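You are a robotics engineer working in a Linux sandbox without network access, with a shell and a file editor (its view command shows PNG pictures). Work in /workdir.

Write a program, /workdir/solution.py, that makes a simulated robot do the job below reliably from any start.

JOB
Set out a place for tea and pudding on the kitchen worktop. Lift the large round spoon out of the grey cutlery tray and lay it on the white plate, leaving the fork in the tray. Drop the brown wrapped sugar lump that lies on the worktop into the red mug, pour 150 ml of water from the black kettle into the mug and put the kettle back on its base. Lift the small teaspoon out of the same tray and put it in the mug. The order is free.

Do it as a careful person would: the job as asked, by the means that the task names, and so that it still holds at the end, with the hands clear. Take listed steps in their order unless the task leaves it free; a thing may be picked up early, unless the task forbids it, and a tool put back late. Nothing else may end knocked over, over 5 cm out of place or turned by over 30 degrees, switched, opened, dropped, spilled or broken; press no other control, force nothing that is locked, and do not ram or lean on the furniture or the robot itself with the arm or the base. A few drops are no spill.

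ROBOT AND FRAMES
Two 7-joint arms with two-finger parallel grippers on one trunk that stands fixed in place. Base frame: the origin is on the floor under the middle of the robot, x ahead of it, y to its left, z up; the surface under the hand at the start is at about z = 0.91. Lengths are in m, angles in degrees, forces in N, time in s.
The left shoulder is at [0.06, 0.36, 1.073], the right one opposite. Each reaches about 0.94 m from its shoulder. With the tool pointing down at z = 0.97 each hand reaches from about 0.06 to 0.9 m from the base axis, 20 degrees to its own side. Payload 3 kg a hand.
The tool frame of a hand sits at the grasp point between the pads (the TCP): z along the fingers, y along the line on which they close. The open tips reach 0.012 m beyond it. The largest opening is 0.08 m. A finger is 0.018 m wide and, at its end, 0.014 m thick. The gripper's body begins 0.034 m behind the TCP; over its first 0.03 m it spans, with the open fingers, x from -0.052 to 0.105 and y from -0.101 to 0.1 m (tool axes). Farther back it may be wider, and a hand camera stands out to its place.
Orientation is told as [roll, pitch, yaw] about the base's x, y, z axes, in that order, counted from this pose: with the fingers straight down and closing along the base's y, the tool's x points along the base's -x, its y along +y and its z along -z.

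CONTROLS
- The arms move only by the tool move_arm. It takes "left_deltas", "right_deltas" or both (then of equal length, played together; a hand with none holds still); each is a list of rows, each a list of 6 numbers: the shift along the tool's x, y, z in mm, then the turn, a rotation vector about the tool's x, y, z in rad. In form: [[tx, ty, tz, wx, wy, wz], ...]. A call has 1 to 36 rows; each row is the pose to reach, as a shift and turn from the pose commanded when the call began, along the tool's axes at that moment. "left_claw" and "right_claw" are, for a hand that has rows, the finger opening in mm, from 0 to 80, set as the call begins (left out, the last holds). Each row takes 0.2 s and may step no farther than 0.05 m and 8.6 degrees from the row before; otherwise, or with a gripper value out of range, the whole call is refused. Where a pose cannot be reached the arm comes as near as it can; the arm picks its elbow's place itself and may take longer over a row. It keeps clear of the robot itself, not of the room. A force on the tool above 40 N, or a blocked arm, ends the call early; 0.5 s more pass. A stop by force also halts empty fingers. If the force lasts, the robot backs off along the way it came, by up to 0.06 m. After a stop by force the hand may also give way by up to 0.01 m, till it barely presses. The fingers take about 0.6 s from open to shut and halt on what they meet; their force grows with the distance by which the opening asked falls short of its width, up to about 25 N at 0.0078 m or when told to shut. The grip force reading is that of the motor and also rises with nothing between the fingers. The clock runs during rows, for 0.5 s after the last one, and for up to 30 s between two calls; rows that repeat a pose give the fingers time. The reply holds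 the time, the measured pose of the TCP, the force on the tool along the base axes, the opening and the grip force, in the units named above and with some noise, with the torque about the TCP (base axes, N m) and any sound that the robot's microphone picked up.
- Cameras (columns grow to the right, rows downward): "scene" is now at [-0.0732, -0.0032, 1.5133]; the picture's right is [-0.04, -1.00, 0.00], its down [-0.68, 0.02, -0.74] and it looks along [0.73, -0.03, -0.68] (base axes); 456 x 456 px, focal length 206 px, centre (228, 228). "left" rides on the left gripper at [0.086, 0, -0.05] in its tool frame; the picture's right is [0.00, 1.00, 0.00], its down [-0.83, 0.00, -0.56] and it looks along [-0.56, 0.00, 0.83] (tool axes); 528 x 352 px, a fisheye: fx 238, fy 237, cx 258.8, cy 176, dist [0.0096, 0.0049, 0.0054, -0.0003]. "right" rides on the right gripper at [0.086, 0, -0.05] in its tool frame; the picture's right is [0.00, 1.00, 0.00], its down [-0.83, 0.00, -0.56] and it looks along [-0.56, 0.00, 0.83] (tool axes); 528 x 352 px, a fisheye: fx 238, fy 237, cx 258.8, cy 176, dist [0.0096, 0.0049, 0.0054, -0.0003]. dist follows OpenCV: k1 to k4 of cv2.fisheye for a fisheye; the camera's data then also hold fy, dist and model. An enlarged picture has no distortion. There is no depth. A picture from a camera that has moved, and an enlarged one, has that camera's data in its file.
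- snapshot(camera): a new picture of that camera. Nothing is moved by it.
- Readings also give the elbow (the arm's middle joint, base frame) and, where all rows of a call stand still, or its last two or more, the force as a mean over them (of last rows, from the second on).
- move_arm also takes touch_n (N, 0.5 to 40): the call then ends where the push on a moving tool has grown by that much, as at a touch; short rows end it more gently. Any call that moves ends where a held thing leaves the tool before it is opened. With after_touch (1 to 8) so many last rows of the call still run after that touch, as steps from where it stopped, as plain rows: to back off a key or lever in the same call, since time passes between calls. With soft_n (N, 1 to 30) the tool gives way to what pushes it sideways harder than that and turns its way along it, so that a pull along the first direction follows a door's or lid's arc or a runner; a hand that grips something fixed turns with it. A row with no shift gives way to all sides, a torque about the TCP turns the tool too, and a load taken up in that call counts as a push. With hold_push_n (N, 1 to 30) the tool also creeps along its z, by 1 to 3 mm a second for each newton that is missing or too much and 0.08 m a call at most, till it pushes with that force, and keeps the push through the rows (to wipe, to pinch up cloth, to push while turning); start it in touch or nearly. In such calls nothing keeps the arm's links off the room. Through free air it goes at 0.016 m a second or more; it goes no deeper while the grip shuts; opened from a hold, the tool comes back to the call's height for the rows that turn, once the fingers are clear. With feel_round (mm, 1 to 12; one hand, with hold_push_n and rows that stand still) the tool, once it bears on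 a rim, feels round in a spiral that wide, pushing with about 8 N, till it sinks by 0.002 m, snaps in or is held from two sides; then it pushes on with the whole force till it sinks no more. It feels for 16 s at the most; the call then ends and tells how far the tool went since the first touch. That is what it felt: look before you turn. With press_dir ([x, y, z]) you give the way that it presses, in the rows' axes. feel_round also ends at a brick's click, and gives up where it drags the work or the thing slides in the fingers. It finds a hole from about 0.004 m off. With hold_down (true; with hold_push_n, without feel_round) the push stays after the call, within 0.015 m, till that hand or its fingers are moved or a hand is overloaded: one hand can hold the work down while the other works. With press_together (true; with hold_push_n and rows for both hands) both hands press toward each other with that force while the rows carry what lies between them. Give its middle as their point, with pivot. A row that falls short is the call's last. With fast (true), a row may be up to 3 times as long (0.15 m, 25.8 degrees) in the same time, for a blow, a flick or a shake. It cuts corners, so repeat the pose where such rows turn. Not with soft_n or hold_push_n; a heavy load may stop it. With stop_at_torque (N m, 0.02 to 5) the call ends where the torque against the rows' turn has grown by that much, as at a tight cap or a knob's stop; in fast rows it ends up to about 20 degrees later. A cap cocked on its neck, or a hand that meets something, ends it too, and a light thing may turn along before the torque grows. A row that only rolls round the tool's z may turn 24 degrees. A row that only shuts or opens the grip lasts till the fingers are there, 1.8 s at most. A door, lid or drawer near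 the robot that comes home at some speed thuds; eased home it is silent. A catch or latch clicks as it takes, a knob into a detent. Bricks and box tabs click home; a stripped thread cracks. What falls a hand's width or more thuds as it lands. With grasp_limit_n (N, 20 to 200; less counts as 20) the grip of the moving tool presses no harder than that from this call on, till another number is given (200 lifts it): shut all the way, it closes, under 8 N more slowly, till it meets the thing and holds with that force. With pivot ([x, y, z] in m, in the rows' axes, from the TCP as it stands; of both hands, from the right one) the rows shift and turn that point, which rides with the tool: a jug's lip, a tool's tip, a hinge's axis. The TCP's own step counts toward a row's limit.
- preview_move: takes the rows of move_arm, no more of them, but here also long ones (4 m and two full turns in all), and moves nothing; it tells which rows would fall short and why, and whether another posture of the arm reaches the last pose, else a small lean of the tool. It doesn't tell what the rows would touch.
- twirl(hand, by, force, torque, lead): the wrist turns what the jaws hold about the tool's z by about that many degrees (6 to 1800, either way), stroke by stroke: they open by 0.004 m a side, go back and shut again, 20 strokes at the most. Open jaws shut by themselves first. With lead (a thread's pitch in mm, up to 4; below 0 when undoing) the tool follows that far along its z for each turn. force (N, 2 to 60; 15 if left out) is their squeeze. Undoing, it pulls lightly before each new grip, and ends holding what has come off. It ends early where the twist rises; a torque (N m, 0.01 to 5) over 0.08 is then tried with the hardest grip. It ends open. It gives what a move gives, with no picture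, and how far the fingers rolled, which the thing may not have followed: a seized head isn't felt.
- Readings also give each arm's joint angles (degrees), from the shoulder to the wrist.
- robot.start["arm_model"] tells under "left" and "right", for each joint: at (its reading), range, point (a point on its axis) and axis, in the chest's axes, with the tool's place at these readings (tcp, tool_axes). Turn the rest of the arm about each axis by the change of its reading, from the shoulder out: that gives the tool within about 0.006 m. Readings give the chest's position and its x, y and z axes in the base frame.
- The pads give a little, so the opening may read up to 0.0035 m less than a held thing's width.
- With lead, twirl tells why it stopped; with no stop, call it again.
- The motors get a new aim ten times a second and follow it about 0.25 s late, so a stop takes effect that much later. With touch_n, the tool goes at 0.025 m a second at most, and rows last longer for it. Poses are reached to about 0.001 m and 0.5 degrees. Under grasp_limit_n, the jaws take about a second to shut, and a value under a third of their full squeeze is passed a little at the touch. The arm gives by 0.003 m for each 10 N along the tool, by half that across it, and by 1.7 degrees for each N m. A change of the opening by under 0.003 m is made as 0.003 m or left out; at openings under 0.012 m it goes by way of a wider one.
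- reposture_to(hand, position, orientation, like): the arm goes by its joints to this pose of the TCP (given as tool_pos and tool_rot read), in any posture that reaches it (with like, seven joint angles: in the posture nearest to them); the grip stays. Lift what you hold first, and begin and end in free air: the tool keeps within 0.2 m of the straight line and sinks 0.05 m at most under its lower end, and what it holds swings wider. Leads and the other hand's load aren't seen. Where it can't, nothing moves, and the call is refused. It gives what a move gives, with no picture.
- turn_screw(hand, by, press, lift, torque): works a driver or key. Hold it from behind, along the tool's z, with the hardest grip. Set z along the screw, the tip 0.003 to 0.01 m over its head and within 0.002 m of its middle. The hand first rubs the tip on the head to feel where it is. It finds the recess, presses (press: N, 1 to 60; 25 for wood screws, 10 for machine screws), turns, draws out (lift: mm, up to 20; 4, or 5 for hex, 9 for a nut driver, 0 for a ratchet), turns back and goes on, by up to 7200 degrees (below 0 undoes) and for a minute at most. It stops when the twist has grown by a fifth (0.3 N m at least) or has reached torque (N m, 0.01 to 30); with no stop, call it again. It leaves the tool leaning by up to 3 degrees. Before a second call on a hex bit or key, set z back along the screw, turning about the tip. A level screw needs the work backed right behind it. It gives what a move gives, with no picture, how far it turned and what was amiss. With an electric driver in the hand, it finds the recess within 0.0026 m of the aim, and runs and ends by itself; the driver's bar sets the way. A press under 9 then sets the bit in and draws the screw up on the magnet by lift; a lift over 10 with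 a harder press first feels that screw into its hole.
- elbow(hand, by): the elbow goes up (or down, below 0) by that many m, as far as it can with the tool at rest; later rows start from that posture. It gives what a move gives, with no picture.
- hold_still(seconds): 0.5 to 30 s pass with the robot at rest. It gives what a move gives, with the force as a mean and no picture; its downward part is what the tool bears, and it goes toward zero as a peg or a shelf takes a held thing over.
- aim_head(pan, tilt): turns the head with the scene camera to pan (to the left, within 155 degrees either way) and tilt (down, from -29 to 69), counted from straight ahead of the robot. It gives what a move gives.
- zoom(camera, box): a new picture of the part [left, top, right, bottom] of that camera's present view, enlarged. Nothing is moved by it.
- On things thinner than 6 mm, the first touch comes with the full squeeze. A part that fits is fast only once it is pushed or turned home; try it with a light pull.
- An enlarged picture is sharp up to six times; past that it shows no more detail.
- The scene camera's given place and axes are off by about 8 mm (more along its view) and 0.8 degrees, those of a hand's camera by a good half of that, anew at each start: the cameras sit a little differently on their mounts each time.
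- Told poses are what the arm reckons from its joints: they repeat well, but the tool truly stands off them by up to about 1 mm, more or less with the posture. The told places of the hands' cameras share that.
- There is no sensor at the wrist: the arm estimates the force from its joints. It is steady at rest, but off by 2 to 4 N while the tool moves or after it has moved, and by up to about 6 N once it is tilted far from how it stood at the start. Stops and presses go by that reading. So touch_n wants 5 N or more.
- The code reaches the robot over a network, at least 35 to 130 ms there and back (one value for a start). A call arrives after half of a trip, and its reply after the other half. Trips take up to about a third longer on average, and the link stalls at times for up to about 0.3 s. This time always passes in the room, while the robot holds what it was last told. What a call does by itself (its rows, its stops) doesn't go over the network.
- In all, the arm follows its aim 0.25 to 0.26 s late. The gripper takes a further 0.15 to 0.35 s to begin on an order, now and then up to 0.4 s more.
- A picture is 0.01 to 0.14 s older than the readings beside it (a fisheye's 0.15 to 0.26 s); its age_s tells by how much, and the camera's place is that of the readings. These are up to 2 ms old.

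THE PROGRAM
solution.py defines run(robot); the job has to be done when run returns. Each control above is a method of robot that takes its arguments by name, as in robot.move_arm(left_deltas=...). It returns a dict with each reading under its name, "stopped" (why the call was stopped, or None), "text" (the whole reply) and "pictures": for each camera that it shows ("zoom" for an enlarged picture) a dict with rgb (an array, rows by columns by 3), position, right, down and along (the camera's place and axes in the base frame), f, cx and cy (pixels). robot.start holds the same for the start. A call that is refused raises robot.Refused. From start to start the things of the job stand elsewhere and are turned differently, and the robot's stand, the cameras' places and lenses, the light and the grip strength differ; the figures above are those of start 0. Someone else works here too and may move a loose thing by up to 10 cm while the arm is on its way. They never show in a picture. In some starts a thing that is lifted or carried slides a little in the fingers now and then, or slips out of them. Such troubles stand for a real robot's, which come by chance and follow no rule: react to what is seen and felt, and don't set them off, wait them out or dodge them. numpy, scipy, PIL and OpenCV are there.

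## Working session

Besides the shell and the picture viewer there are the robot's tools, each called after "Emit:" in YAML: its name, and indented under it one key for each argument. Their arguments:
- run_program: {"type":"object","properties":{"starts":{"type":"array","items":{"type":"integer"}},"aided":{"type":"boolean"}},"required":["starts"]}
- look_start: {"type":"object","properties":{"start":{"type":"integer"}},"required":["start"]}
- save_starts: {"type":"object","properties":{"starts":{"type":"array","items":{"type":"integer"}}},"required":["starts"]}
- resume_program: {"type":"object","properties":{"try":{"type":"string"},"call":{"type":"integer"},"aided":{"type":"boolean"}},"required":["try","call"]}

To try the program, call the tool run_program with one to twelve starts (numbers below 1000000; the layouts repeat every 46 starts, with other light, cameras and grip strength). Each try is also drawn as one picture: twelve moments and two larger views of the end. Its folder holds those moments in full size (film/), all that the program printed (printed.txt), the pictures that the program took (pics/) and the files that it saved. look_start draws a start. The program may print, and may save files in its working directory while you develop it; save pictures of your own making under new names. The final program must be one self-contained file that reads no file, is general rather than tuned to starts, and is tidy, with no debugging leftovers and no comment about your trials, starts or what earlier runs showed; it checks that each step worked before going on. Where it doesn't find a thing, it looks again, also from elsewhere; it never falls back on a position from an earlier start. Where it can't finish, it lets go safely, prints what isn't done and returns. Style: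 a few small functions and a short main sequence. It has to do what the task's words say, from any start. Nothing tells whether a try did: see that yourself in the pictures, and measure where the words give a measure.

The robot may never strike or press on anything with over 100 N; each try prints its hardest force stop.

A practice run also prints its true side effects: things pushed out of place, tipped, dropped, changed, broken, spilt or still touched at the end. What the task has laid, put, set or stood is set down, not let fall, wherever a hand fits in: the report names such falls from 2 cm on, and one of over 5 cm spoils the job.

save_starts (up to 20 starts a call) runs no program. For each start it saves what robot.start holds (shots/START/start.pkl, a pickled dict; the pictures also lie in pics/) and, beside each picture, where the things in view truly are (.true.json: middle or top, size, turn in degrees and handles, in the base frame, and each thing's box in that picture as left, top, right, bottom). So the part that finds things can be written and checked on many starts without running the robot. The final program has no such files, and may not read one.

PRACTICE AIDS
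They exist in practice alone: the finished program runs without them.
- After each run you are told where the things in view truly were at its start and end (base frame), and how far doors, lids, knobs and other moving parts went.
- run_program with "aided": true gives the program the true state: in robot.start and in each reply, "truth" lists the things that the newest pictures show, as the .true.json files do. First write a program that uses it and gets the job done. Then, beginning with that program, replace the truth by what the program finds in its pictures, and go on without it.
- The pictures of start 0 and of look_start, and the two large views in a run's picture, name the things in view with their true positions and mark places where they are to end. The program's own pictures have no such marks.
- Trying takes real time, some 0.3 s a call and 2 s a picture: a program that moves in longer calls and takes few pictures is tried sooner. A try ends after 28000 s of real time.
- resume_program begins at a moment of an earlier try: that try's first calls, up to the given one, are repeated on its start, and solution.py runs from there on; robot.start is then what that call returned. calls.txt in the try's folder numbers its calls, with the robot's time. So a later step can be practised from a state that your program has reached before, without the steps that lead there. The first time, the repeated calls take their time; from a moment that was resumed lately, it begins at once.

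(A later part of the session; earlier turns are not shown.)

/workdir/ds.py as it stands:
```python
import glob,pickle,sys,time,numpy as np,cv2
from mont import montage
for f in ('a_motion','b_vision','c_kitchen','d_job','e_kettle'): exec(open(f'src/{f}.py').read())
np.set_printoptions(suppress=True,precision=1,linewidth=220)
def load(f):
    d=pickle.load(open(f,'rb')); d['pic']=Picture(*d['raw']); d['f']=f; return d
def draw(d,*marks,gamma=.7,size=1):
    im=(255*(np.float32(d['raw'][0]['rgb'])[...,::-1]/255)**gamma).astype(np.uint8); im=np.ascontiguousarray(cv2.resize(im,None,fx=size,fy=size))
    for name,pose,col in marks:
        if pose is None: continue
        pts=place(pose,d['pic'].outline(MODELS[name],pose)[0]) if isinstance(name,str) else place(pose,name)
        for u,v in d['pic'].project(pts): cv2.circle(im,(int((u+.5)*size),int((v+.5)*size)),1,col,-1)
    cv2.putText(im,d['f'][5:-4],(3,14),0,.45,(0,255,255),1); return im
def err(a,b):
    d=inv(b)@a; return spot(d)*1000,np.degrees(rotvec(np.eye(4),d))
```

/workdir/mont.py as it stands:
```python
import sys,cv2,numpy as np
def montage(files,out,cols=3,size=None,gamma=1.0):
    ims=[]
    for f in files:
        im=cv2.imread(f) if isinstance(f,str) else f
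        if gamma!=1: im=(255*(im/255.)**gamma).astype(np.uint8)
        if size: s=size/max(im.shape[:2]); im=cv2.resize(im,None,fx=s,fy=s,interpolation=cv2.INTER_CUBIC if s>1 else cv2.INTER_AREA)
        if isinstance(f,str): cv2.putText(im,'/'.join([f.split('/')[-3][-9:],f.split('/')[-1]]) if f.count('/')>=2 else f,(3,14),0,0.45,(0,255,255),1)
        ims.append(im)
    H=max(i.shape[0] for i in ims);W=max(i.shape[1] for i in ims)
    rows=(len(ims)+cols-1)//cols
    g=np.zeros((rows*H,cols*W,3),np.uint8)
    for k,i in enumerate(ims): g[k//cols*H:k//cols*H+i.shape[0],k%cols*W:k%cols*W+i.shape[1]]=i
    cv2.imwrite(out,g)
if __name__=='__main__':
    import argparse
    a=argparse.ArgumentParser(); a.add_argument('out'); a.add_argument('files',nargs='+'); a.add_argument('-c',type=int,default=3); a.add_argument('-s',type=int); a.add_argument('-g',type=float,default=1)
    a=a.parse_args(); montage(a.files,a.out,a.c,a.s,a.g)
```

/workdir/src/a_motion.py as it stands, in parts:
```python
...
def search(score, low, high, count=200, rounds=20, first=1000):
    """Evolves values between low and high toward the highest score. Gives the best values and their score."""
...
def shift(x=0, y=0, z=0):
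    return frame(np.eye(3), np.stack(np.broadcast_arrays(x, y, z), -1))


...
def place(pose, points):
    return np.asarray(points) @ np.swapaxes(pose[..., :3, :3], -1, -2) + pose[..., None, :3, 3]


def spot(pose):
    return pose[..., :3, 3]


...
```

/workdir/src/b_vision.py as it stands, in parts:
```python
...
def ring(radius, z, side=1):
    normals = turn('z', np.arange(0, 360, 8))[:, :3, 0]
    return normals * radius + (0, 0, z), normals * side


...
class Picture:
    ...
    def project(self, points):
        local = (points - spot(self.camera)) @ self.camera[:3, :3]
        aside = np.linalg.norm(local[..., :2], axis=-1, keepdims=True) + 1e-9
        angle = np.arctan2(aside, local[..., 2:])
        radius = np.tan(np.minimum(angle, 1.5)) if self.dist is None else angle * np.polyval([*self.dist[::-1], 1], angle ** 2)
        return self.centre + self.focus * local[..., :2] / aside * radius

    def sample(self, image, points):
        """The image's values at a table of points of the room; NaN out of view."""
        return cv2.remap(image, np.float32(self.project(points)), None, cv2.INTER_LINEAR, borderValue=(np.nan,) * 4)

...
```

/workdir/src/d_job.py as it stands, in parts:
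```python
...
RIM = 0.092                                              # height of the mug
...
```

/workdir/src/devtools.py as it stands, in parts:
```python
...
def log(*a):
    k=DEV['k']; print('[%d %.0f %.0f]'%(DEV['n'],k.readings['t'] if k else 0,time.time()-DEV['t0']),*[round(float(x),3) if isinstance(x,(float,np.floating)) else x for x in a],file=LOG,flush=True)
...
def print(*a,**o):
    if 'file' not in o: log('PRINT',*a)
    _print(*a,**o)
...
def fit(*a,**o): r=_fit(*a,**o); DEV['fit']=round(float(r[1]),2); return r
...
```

View /workdir/mine/m.png

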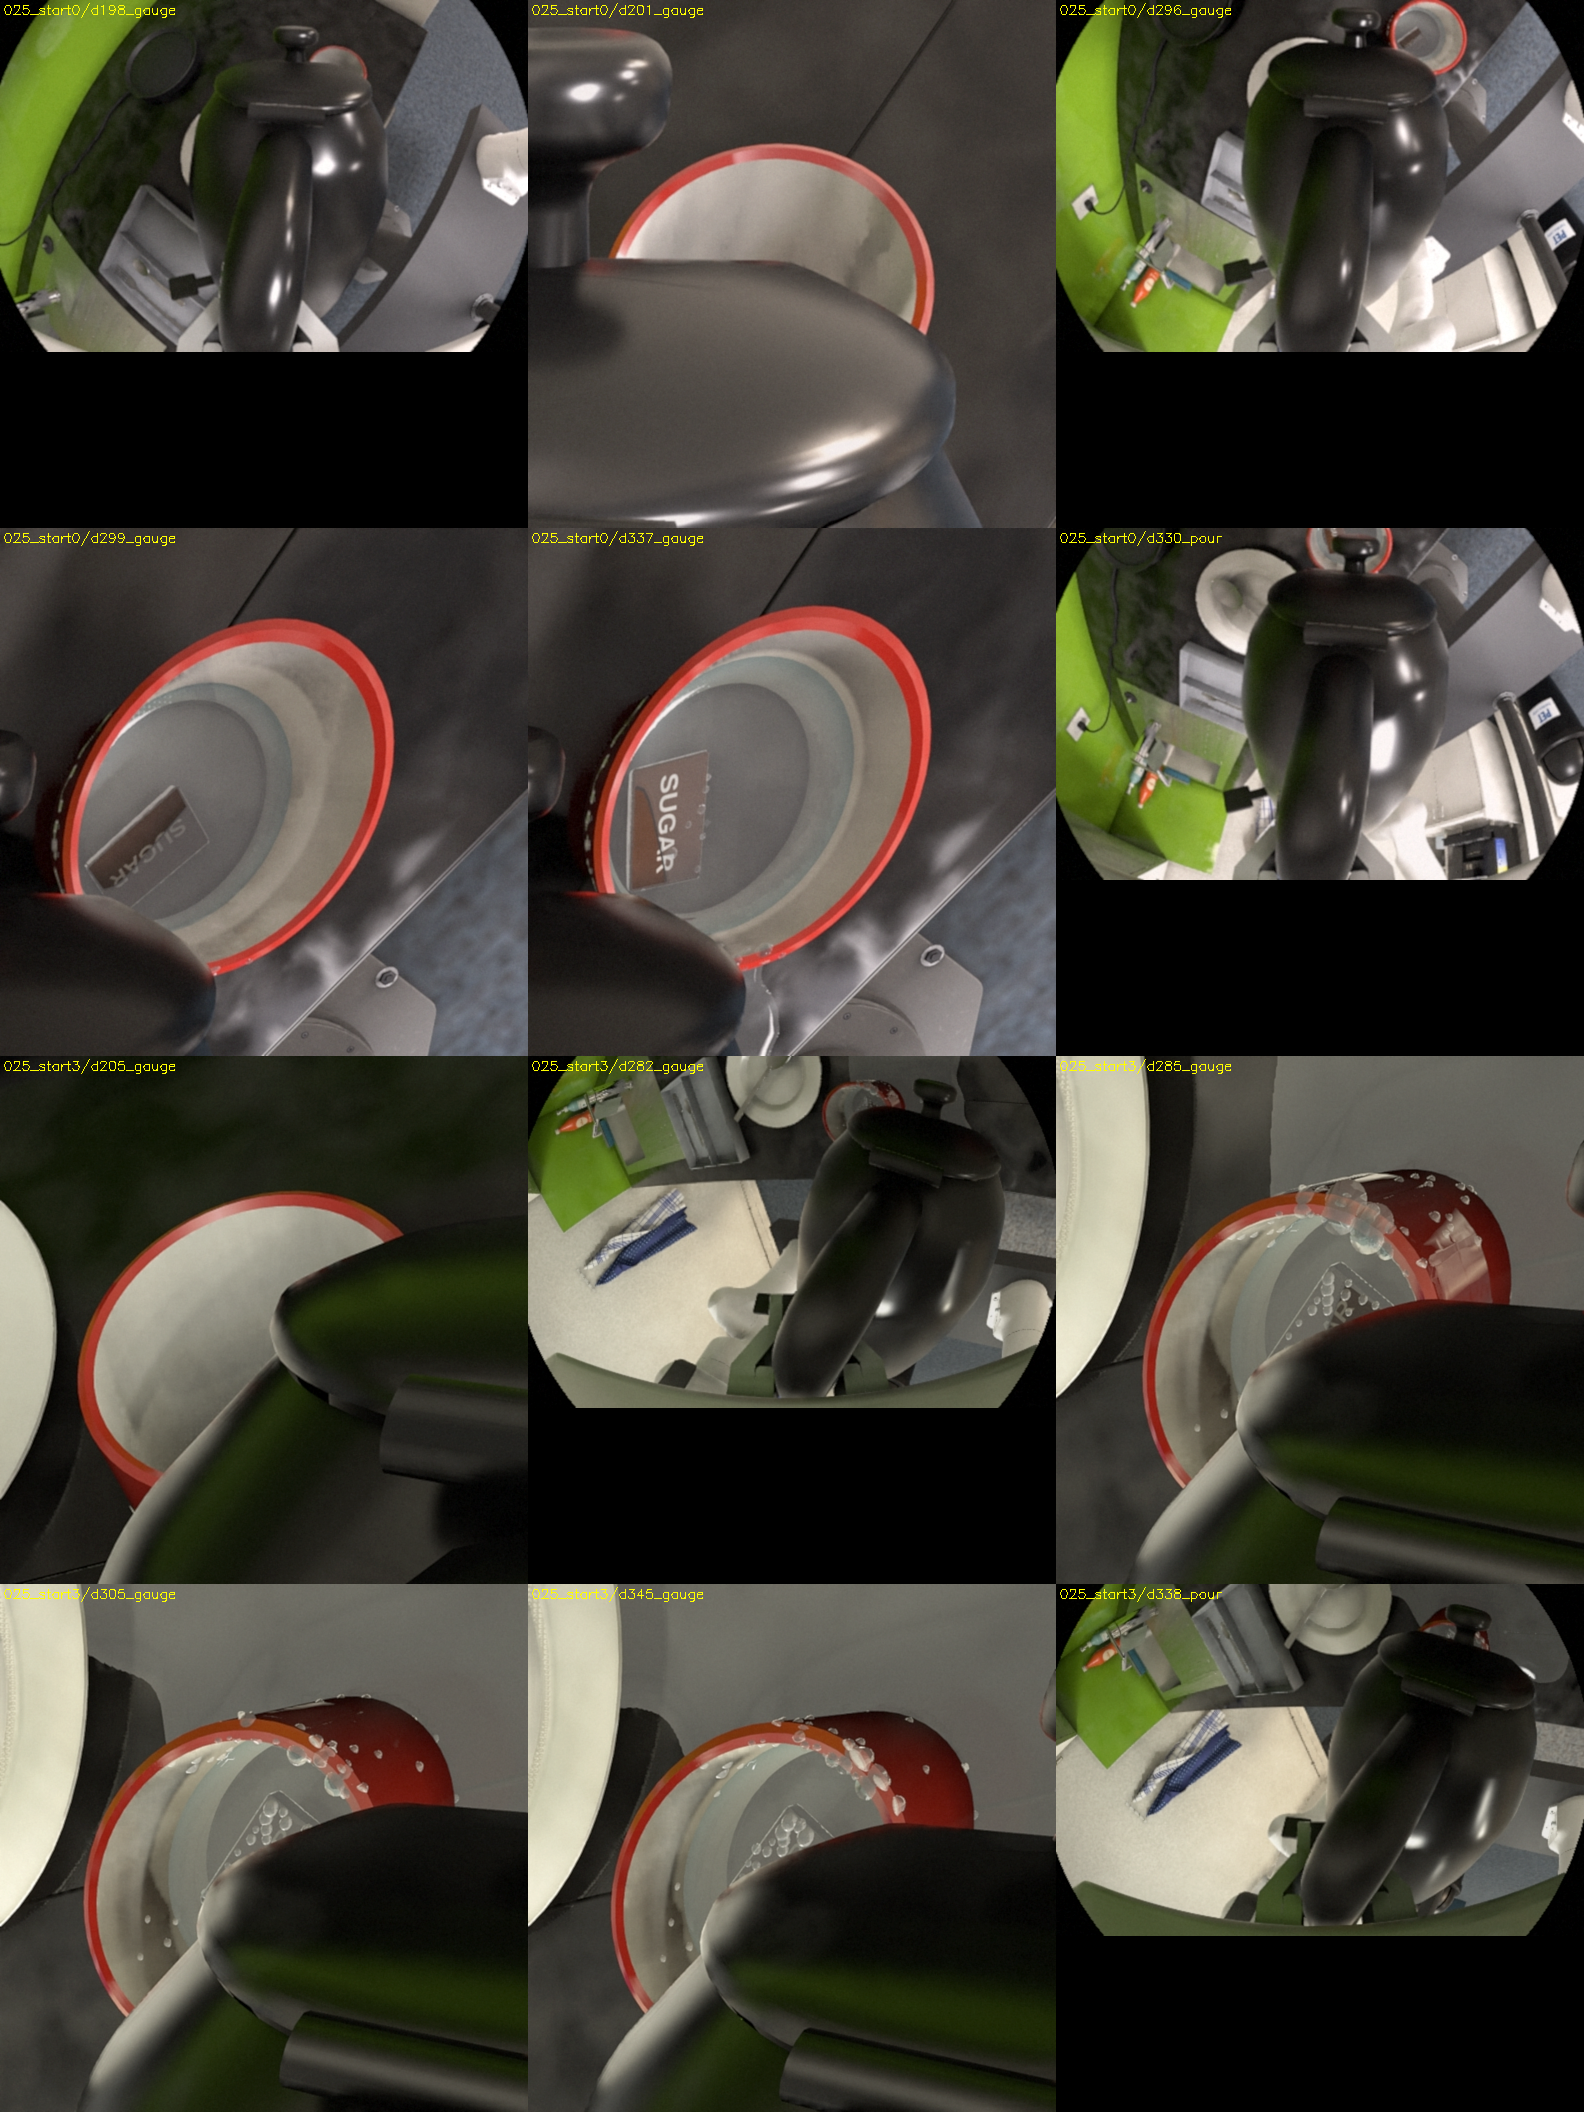

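```bash
cd /workdir && cat > v4.py <<'E'
from ds import *
def wall(picture, mug):
    heights=np.arange(0.002,0.085,0.0005)
    pts=place(mug, ring(0.0348,0)[0][:,None]+heights[:,None]*(0,0,1))
    eye=spot(picture.camera)
    mouth=pts+(eye-pts)*((spot(mug)[2]+RIM-pts[...,2:])/(eye[2]-pts[...,2:]))
    rgb=picture.sample(picture.rgb,pts)
    inside=np.linalg.norm((mouth-spot(mug))[...,:2],axis=-1)<0.033
    return heights,rgb,inside,pts
fs=['runs/025_start0/'+f for f in ('d201_gauge.pkl','d299_gauge.pkl','d337_gauge.pkl')]+['runs/025_start3/'+f for f in ('d205_gauge.pkl','d285_gauge.pkl','d305_gauge.pkl','d325_gauge.pkl','d345_gauge.pkl')]
ims=[]
for f in fs:
    d=load(f); p=d['pic']; T=d['true']['mug']
    mug,sc=fit([p],'mug',T,(.008,.008,.008),depth=.003); mug,sc=fit([p],'mug',mug,(.001,.001,.003),depth=.001)
    h,rgb,inside,pts=wall(p,mug)
    light=inside&(rgb[...,1]>0.5*np.nanpercentile(rgb[...,1][inside],90))
    blue=np.where(light,np.log(rgb[...,2]/rgb[...,0]),np.nan)
    step=np.clip(blue[:,:-6]-blue[:,6:],-.08,.08); n=np.isfinite(step).sum(0); s=np.nansum(step,0)/(n+4)
    i=s.argmax(); print(f[5:],err(mug,T)[0],round(sc,2),'level %.1f step %.3f n %d'%(h[i+3]*1000,s[i],n[i]),'second %.3f'%s[np.abs(np.arange(len(s))-i)>10].max(),'min %.3f at %.1f'%(s.min(),h[s.argmin()+3]*1000))
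    a=np.nan_to_num(rgb*np.where(light,1,.4)[...,None])[...,::-1].transpose(1,0,2)[::-1]; b=np.nan_to_num((blue+.2)*600).clip(0,255).T[::-1]
    im=np.hstack([a,np.dstack([b]*3)]).astype(np.uint8); im=cv2.resize(im,None,fx=4,fy=2,interpolation=0)
    ims.append(im)
montage(ims,'mine/m.png',4)
E
export OMP_NUM_THREADS=1 OPENBLAS_NUM_THREADS=1; python3 v4.py
```

```text
025_start0/d201_gauge.pkl [ 3.7 -1.1  6.6] 0.24 level 5.0 step 0.007 n 4 second 0.006 min -0.010 at 64.5
025_start0/d299_gauge.pkl [ 0.5 -1.2  7. ] 0.32 level 28.5 step 0.054 n 23 second 0.004 min -0.005 at 9.0
025_start0/d337_gauge.pkl [-0.  -0.8  6.2] 0.32 level 51.0 step 0.057 n 23 second 0.006 min -0.008 at 36.5
025_start3/d205_gauge.pkl [ 4.2 -4.1  7.5] 0.27 level 18.0 step 0.006 n 2 second 0.002 min -0.011 at 24.5
025_start3/d285_gauge.pkl [2.9 0.8 7.2] 0.22 level 40.0 step 0.054 n 12 second 0.009 min -0.021 at 59.5
025_start3/d305_gauge.pkl [3.4 1.  8.3] 0.23 level 42.5 step 0.053 n 14 second 0.013 min -0.021 at 60.0
025_start3/d325_gauge.pkl [2.6 0.6 7.4] 0.23 level 49.5 step 0.054 n 15 second 0.010 min -0.020 at 58.5
025_start3/d345_gauge.pkl [2.1 0.1 5.9] 0.23 level 48.5 step 0.058 n 14 second 0.009 min -0.024 at 59.0
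```

View /workdir/mine/m.png

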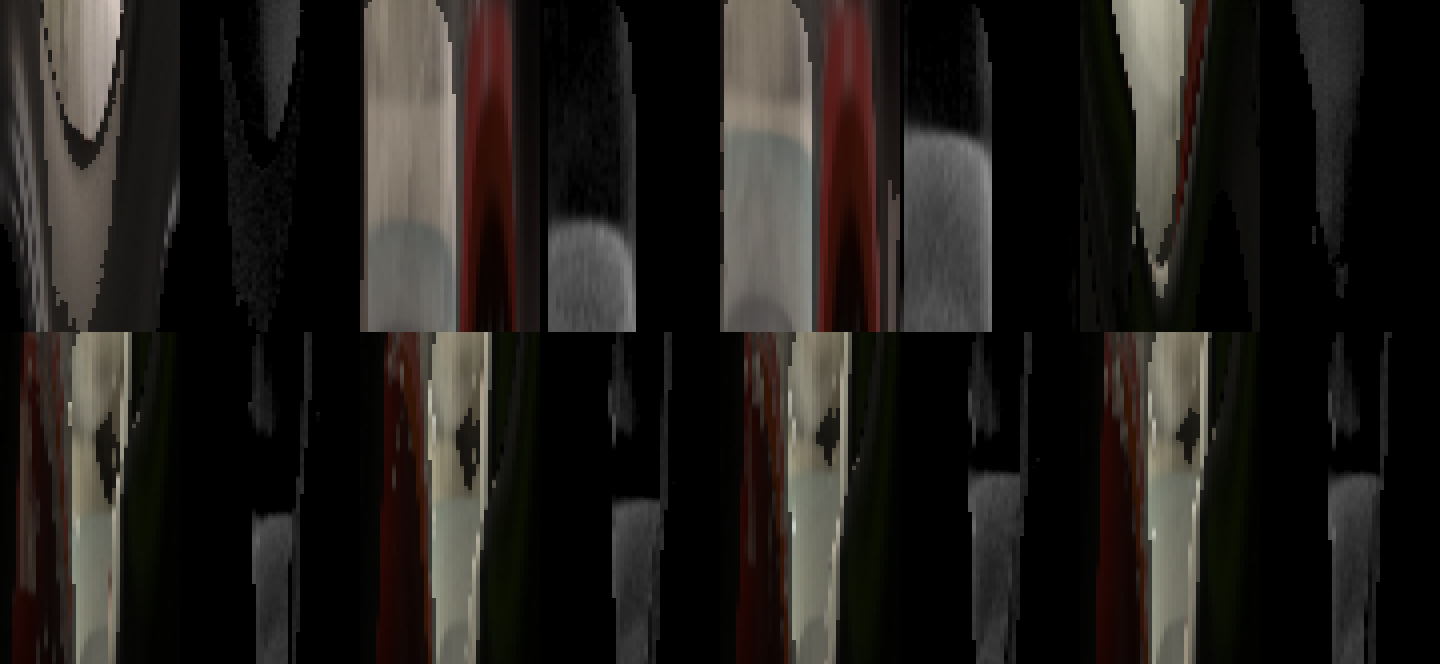

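```bash
cd /workdir && python3 -c "
import json,glob
t=json.load(open(sorted(glob.glob('shots/*/pics/*scene.true.json'))[0]))
t=t if isinstance(t,list) else t.get('things',t)
for x in t:
    if x['name'] in('mug','kettle','kettle base','spoon','teaspoon','side plate','wrapped sugar lump','spoon tray','fork'): print({k:v for k,v in x.items() if k!='box'})
"; cat > v5.py <<'E'
from ds import *
fs=['runs/025_start0/'+f for f in ('d299_gauge.pkl','d337_gauge.pkl')]+['runs/025_start3/'+f for f in ('d285_gauge.pkl','d325_gauge.pkl','d345_gauge.pkl')]
ims=[]
for f in fs:
    d=load(f); p=d['pic']; T=d['true']['mug']; r,g,b=np.moveaxis(p.rgb+1,-1,0)
    p.features['red']=np.clip(2*(r-g)/r,0,2); p.features['blue']=20*np.log(b/r)
    def circ(feat,side,lo,hi,pose,dep=.0005,mask=None):
        def sc(v):
            pts,n=ring(1,0); P=v[:,None,:3]+pts*v[:,None,3:]
            a,b=[p.sample(p.features[feat],place(pose,P+s*side*dep*n)) for s in (-1,1)]
            st=np.nan_to_num((a-b)/(1+abs(a-b)))
            if mask is not None: st=st*mask(place(pose,P))
            return st.mean(1)
        return search(sc,lo,hi,200,30,3000)
    vi,s1=circ('red',-1,[-.006,-.006,.092,.033],[.006,.006,.092,.038],T)
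    vo,s2=circ('red',1,[-.006,-.006,.092,.038],[.006,.006,.092,.043],T)
    M=T@shift(*vi[:2]); eye=spot(p.camera)
    def mask(pts):
        mouth=pts+(eye-pts)*((spot(M)[2]+RIM-pts[...,2:])/(eye[2]-pts[...,2:])); return (np.linalg.norm((mouth-spot(M))[...,:2],axis=-1)<vi[3]-.001)&(p.sample(p.rgb,pts)[...,1]>70)
    vw,s3=circ('blue',1,[0,0,.01,.031],[0,0,.07,.037],M,mask=mask)
    print(f[5:],'inner',(vi*1000).round(2).tolist(),round(s1,2),'outer',(vo*1000).round(2).tolist(),round(s2,2),'water',(vw*1000).round(2).tolist(),round(s3,2),'eye',spot(inv(T)@p.camera)*1000)
    ims.append(draw(d,(ring(vi[3],.092)[0],M,(0,255,0)),(ring(vo[3],.092)[0],T@shift(*vo[:2]),(255,255,0)),(ring(vw[3],vw[2])[0],M,(255,0,0)),gamma=.9))
montage(ims[:3],'mine/m.png',3)
E
export OMP_NUM_THREADS=1 OPENBLAS_NUM_THREADS=1; python3 v5.py
```

```text
{'name': 'spoon', 'centre': [0.6, 0.225, 0.917], 'size': [0.19, 0.034, 0.006], 'yaw': 0.0, 'tilt': 0, 'foot_top_z': [0.914, 0.92]}
{'name': 'side plate', 'centre': [0.606, 0.036, 0.921], 'size': [0.19, 0.19, 0.022], 'yaw': 86.0, 'tilt': 0, 'foot_top_z': [0.91, 0.932]}
{'name': 'wrapped sugar lump', 'centre': [0.443, -0.183, 0.916], 'size': [0.034, 0.022, 0.012], 'yaw': 79.0, 'tilt': 0, 'foot_top_z': [0.91, 0.922]}
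{'name': 'mug', 'centre': [0.684, -0.275, 0.956], 'size': [0.117, 0.078, 0.092], 'yaw': 120.0, 'tilt': 0, 'foot_top_z': [0.91, 1.002], 'handles': [[0.658, -0.231, 0.962]]}
{'name': 'kettle', 'centre': [0.866, -0.064, 1.03], 'size': [0.206, 0.148, 0.208], 'yaw': -78.0, 'tilt': 0, 'foot_top_z': [0.926, 1.134], 'handles': [[0.884, -0.149, 1.049]]}
{'name': 'teaspoon', 'centre': [0.6, 0.315, 0.917], 'size': [0.13, 0.023, 0.006], 'yaw': 0.0, 'tilt': 0, 'foot_top_z': [0.914, 0.92]}
{'name': 'spoon tray', 'centre': [0.6, 0.28, 0.925], 'size': [0.215, 0.23, 0.03], 'yaw': 90.0, 'tilt': 0, 'foot_top_z': [0.91, 0.94]}
025_start0/d299_gauge.pkl inner [0.54, -0.12, 92.0, 35.6] 0.4 outer [1.01, -0.63, 92.0, 40.49] 0.35 water [0.0, 0.0, 35.6, 34.15] 0.39 eye [ -8.1 -60.6 345.4]
025_start0/d337_gauge.pkl inner [0.38, 0.07, 92.0, 35.68] 0.4 outer [0.64, -0.31, 92.0, 40.48] 0.36 water [0.0, 0.0, 54.8, 34.94] 0.39 eye [-13.  -58.7 345.2]
025_start3/d285_gauge.pkl inner [0.83, -0.95, 92.0, 35.73] 0.24 outer [0.81, -0.94, 92.0, 40.11] 0.19 water [0.0, 0.0, 42.49, 34.4] 0.18 eye [ 71.5  73.6 333.9]
025_start3/d325_gauge.pkl inner [0.76, -0.9, 92.0, 35.92] 0.26 outer [-0.56, -0.99, 92.0, 39.25] 0.2 water [0.0, 0.0, 52.02, 34.94] 0.22 eye [ 73.   68.6 337. ]
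025_start3/d345_gauge.pkl inner [1.13, -1.1, 92.0, 35.98] 0.25 outer [-0.33, -1.29, 92.0, 39.28] 0.19 water [0.0, 0.0, 50.39, 35.43] 0.22 eye [ 71.   65.6 336.9]
```

View /workdir/mine/m.png

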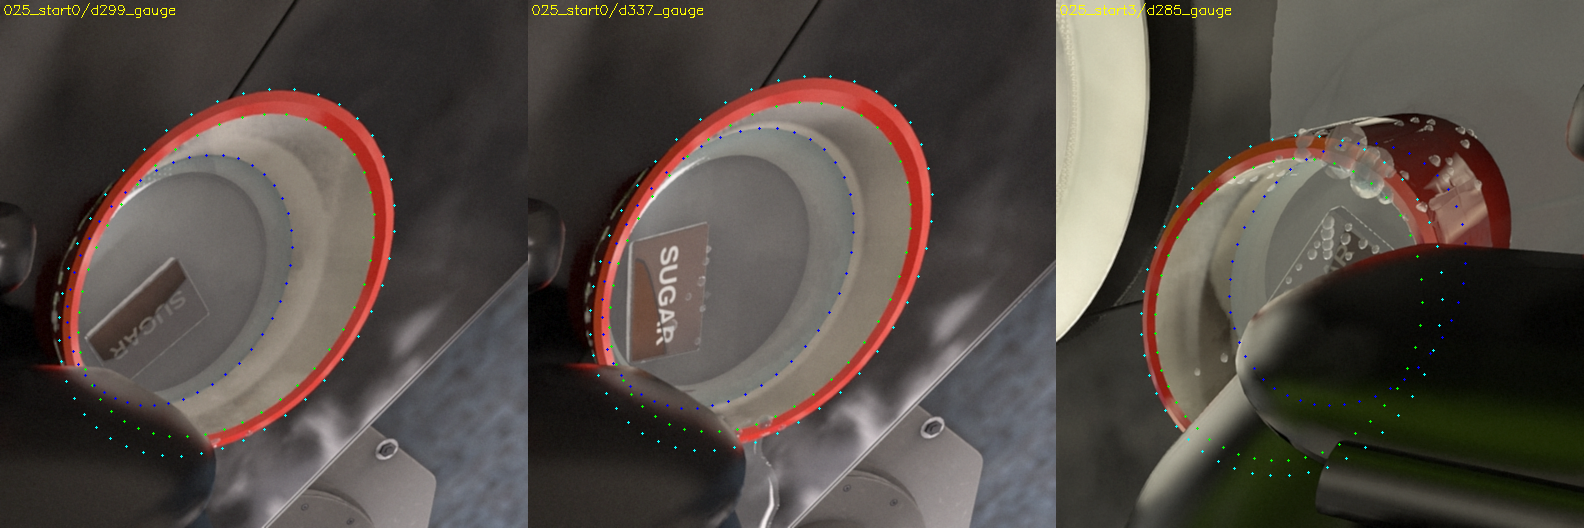

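```bash
cd /workdir && cat > v6.py <<'E'
from ds import *
ims=[]
for f in sorted(glob.glob('runs/02[56]*/d*.pkl')):
    if not any(w in f for w in ('view','take')): continue
    d=load(f); T=d['true']['sugar']; p=d['pic']
    if T is None or spot(T)[2]>.912 or 'wrapped sugar lump' not in d['seen']: continue
    loc=spot(inv(p.camera)@T)
    if np.linalg.norm(loc)>.3 or loc[2]<.6*np.linalg.norm(loc): continue
    u,v=p.project(spot(T)[None])[0]
    im=draw(d,('sugar',T,(0,255,0)),size=2); im=cv2.getRectSubPix(im,(200,200),(2*u,2*v))
    fe=cv2.getRectSubPix(cv2.resize((p.features['brown']*120).astype(np.uint8),None,fx=2,fy=2),(200,200),(2*u,2*v))
    cv2.putText(im,f[9:-4].replace('start',''),(2,12),0,.4,(0,255,255)); ims.append(np.hstack([im,np.dstack([fe]*3)]))
print(len(ims)); montage(ims[:28],'mine/m.png',4)
E
export OMP_NUM_THREADS=1 OPENBLAS_NUM_THREADS=1; python3 v6.py
```

```text
23
```

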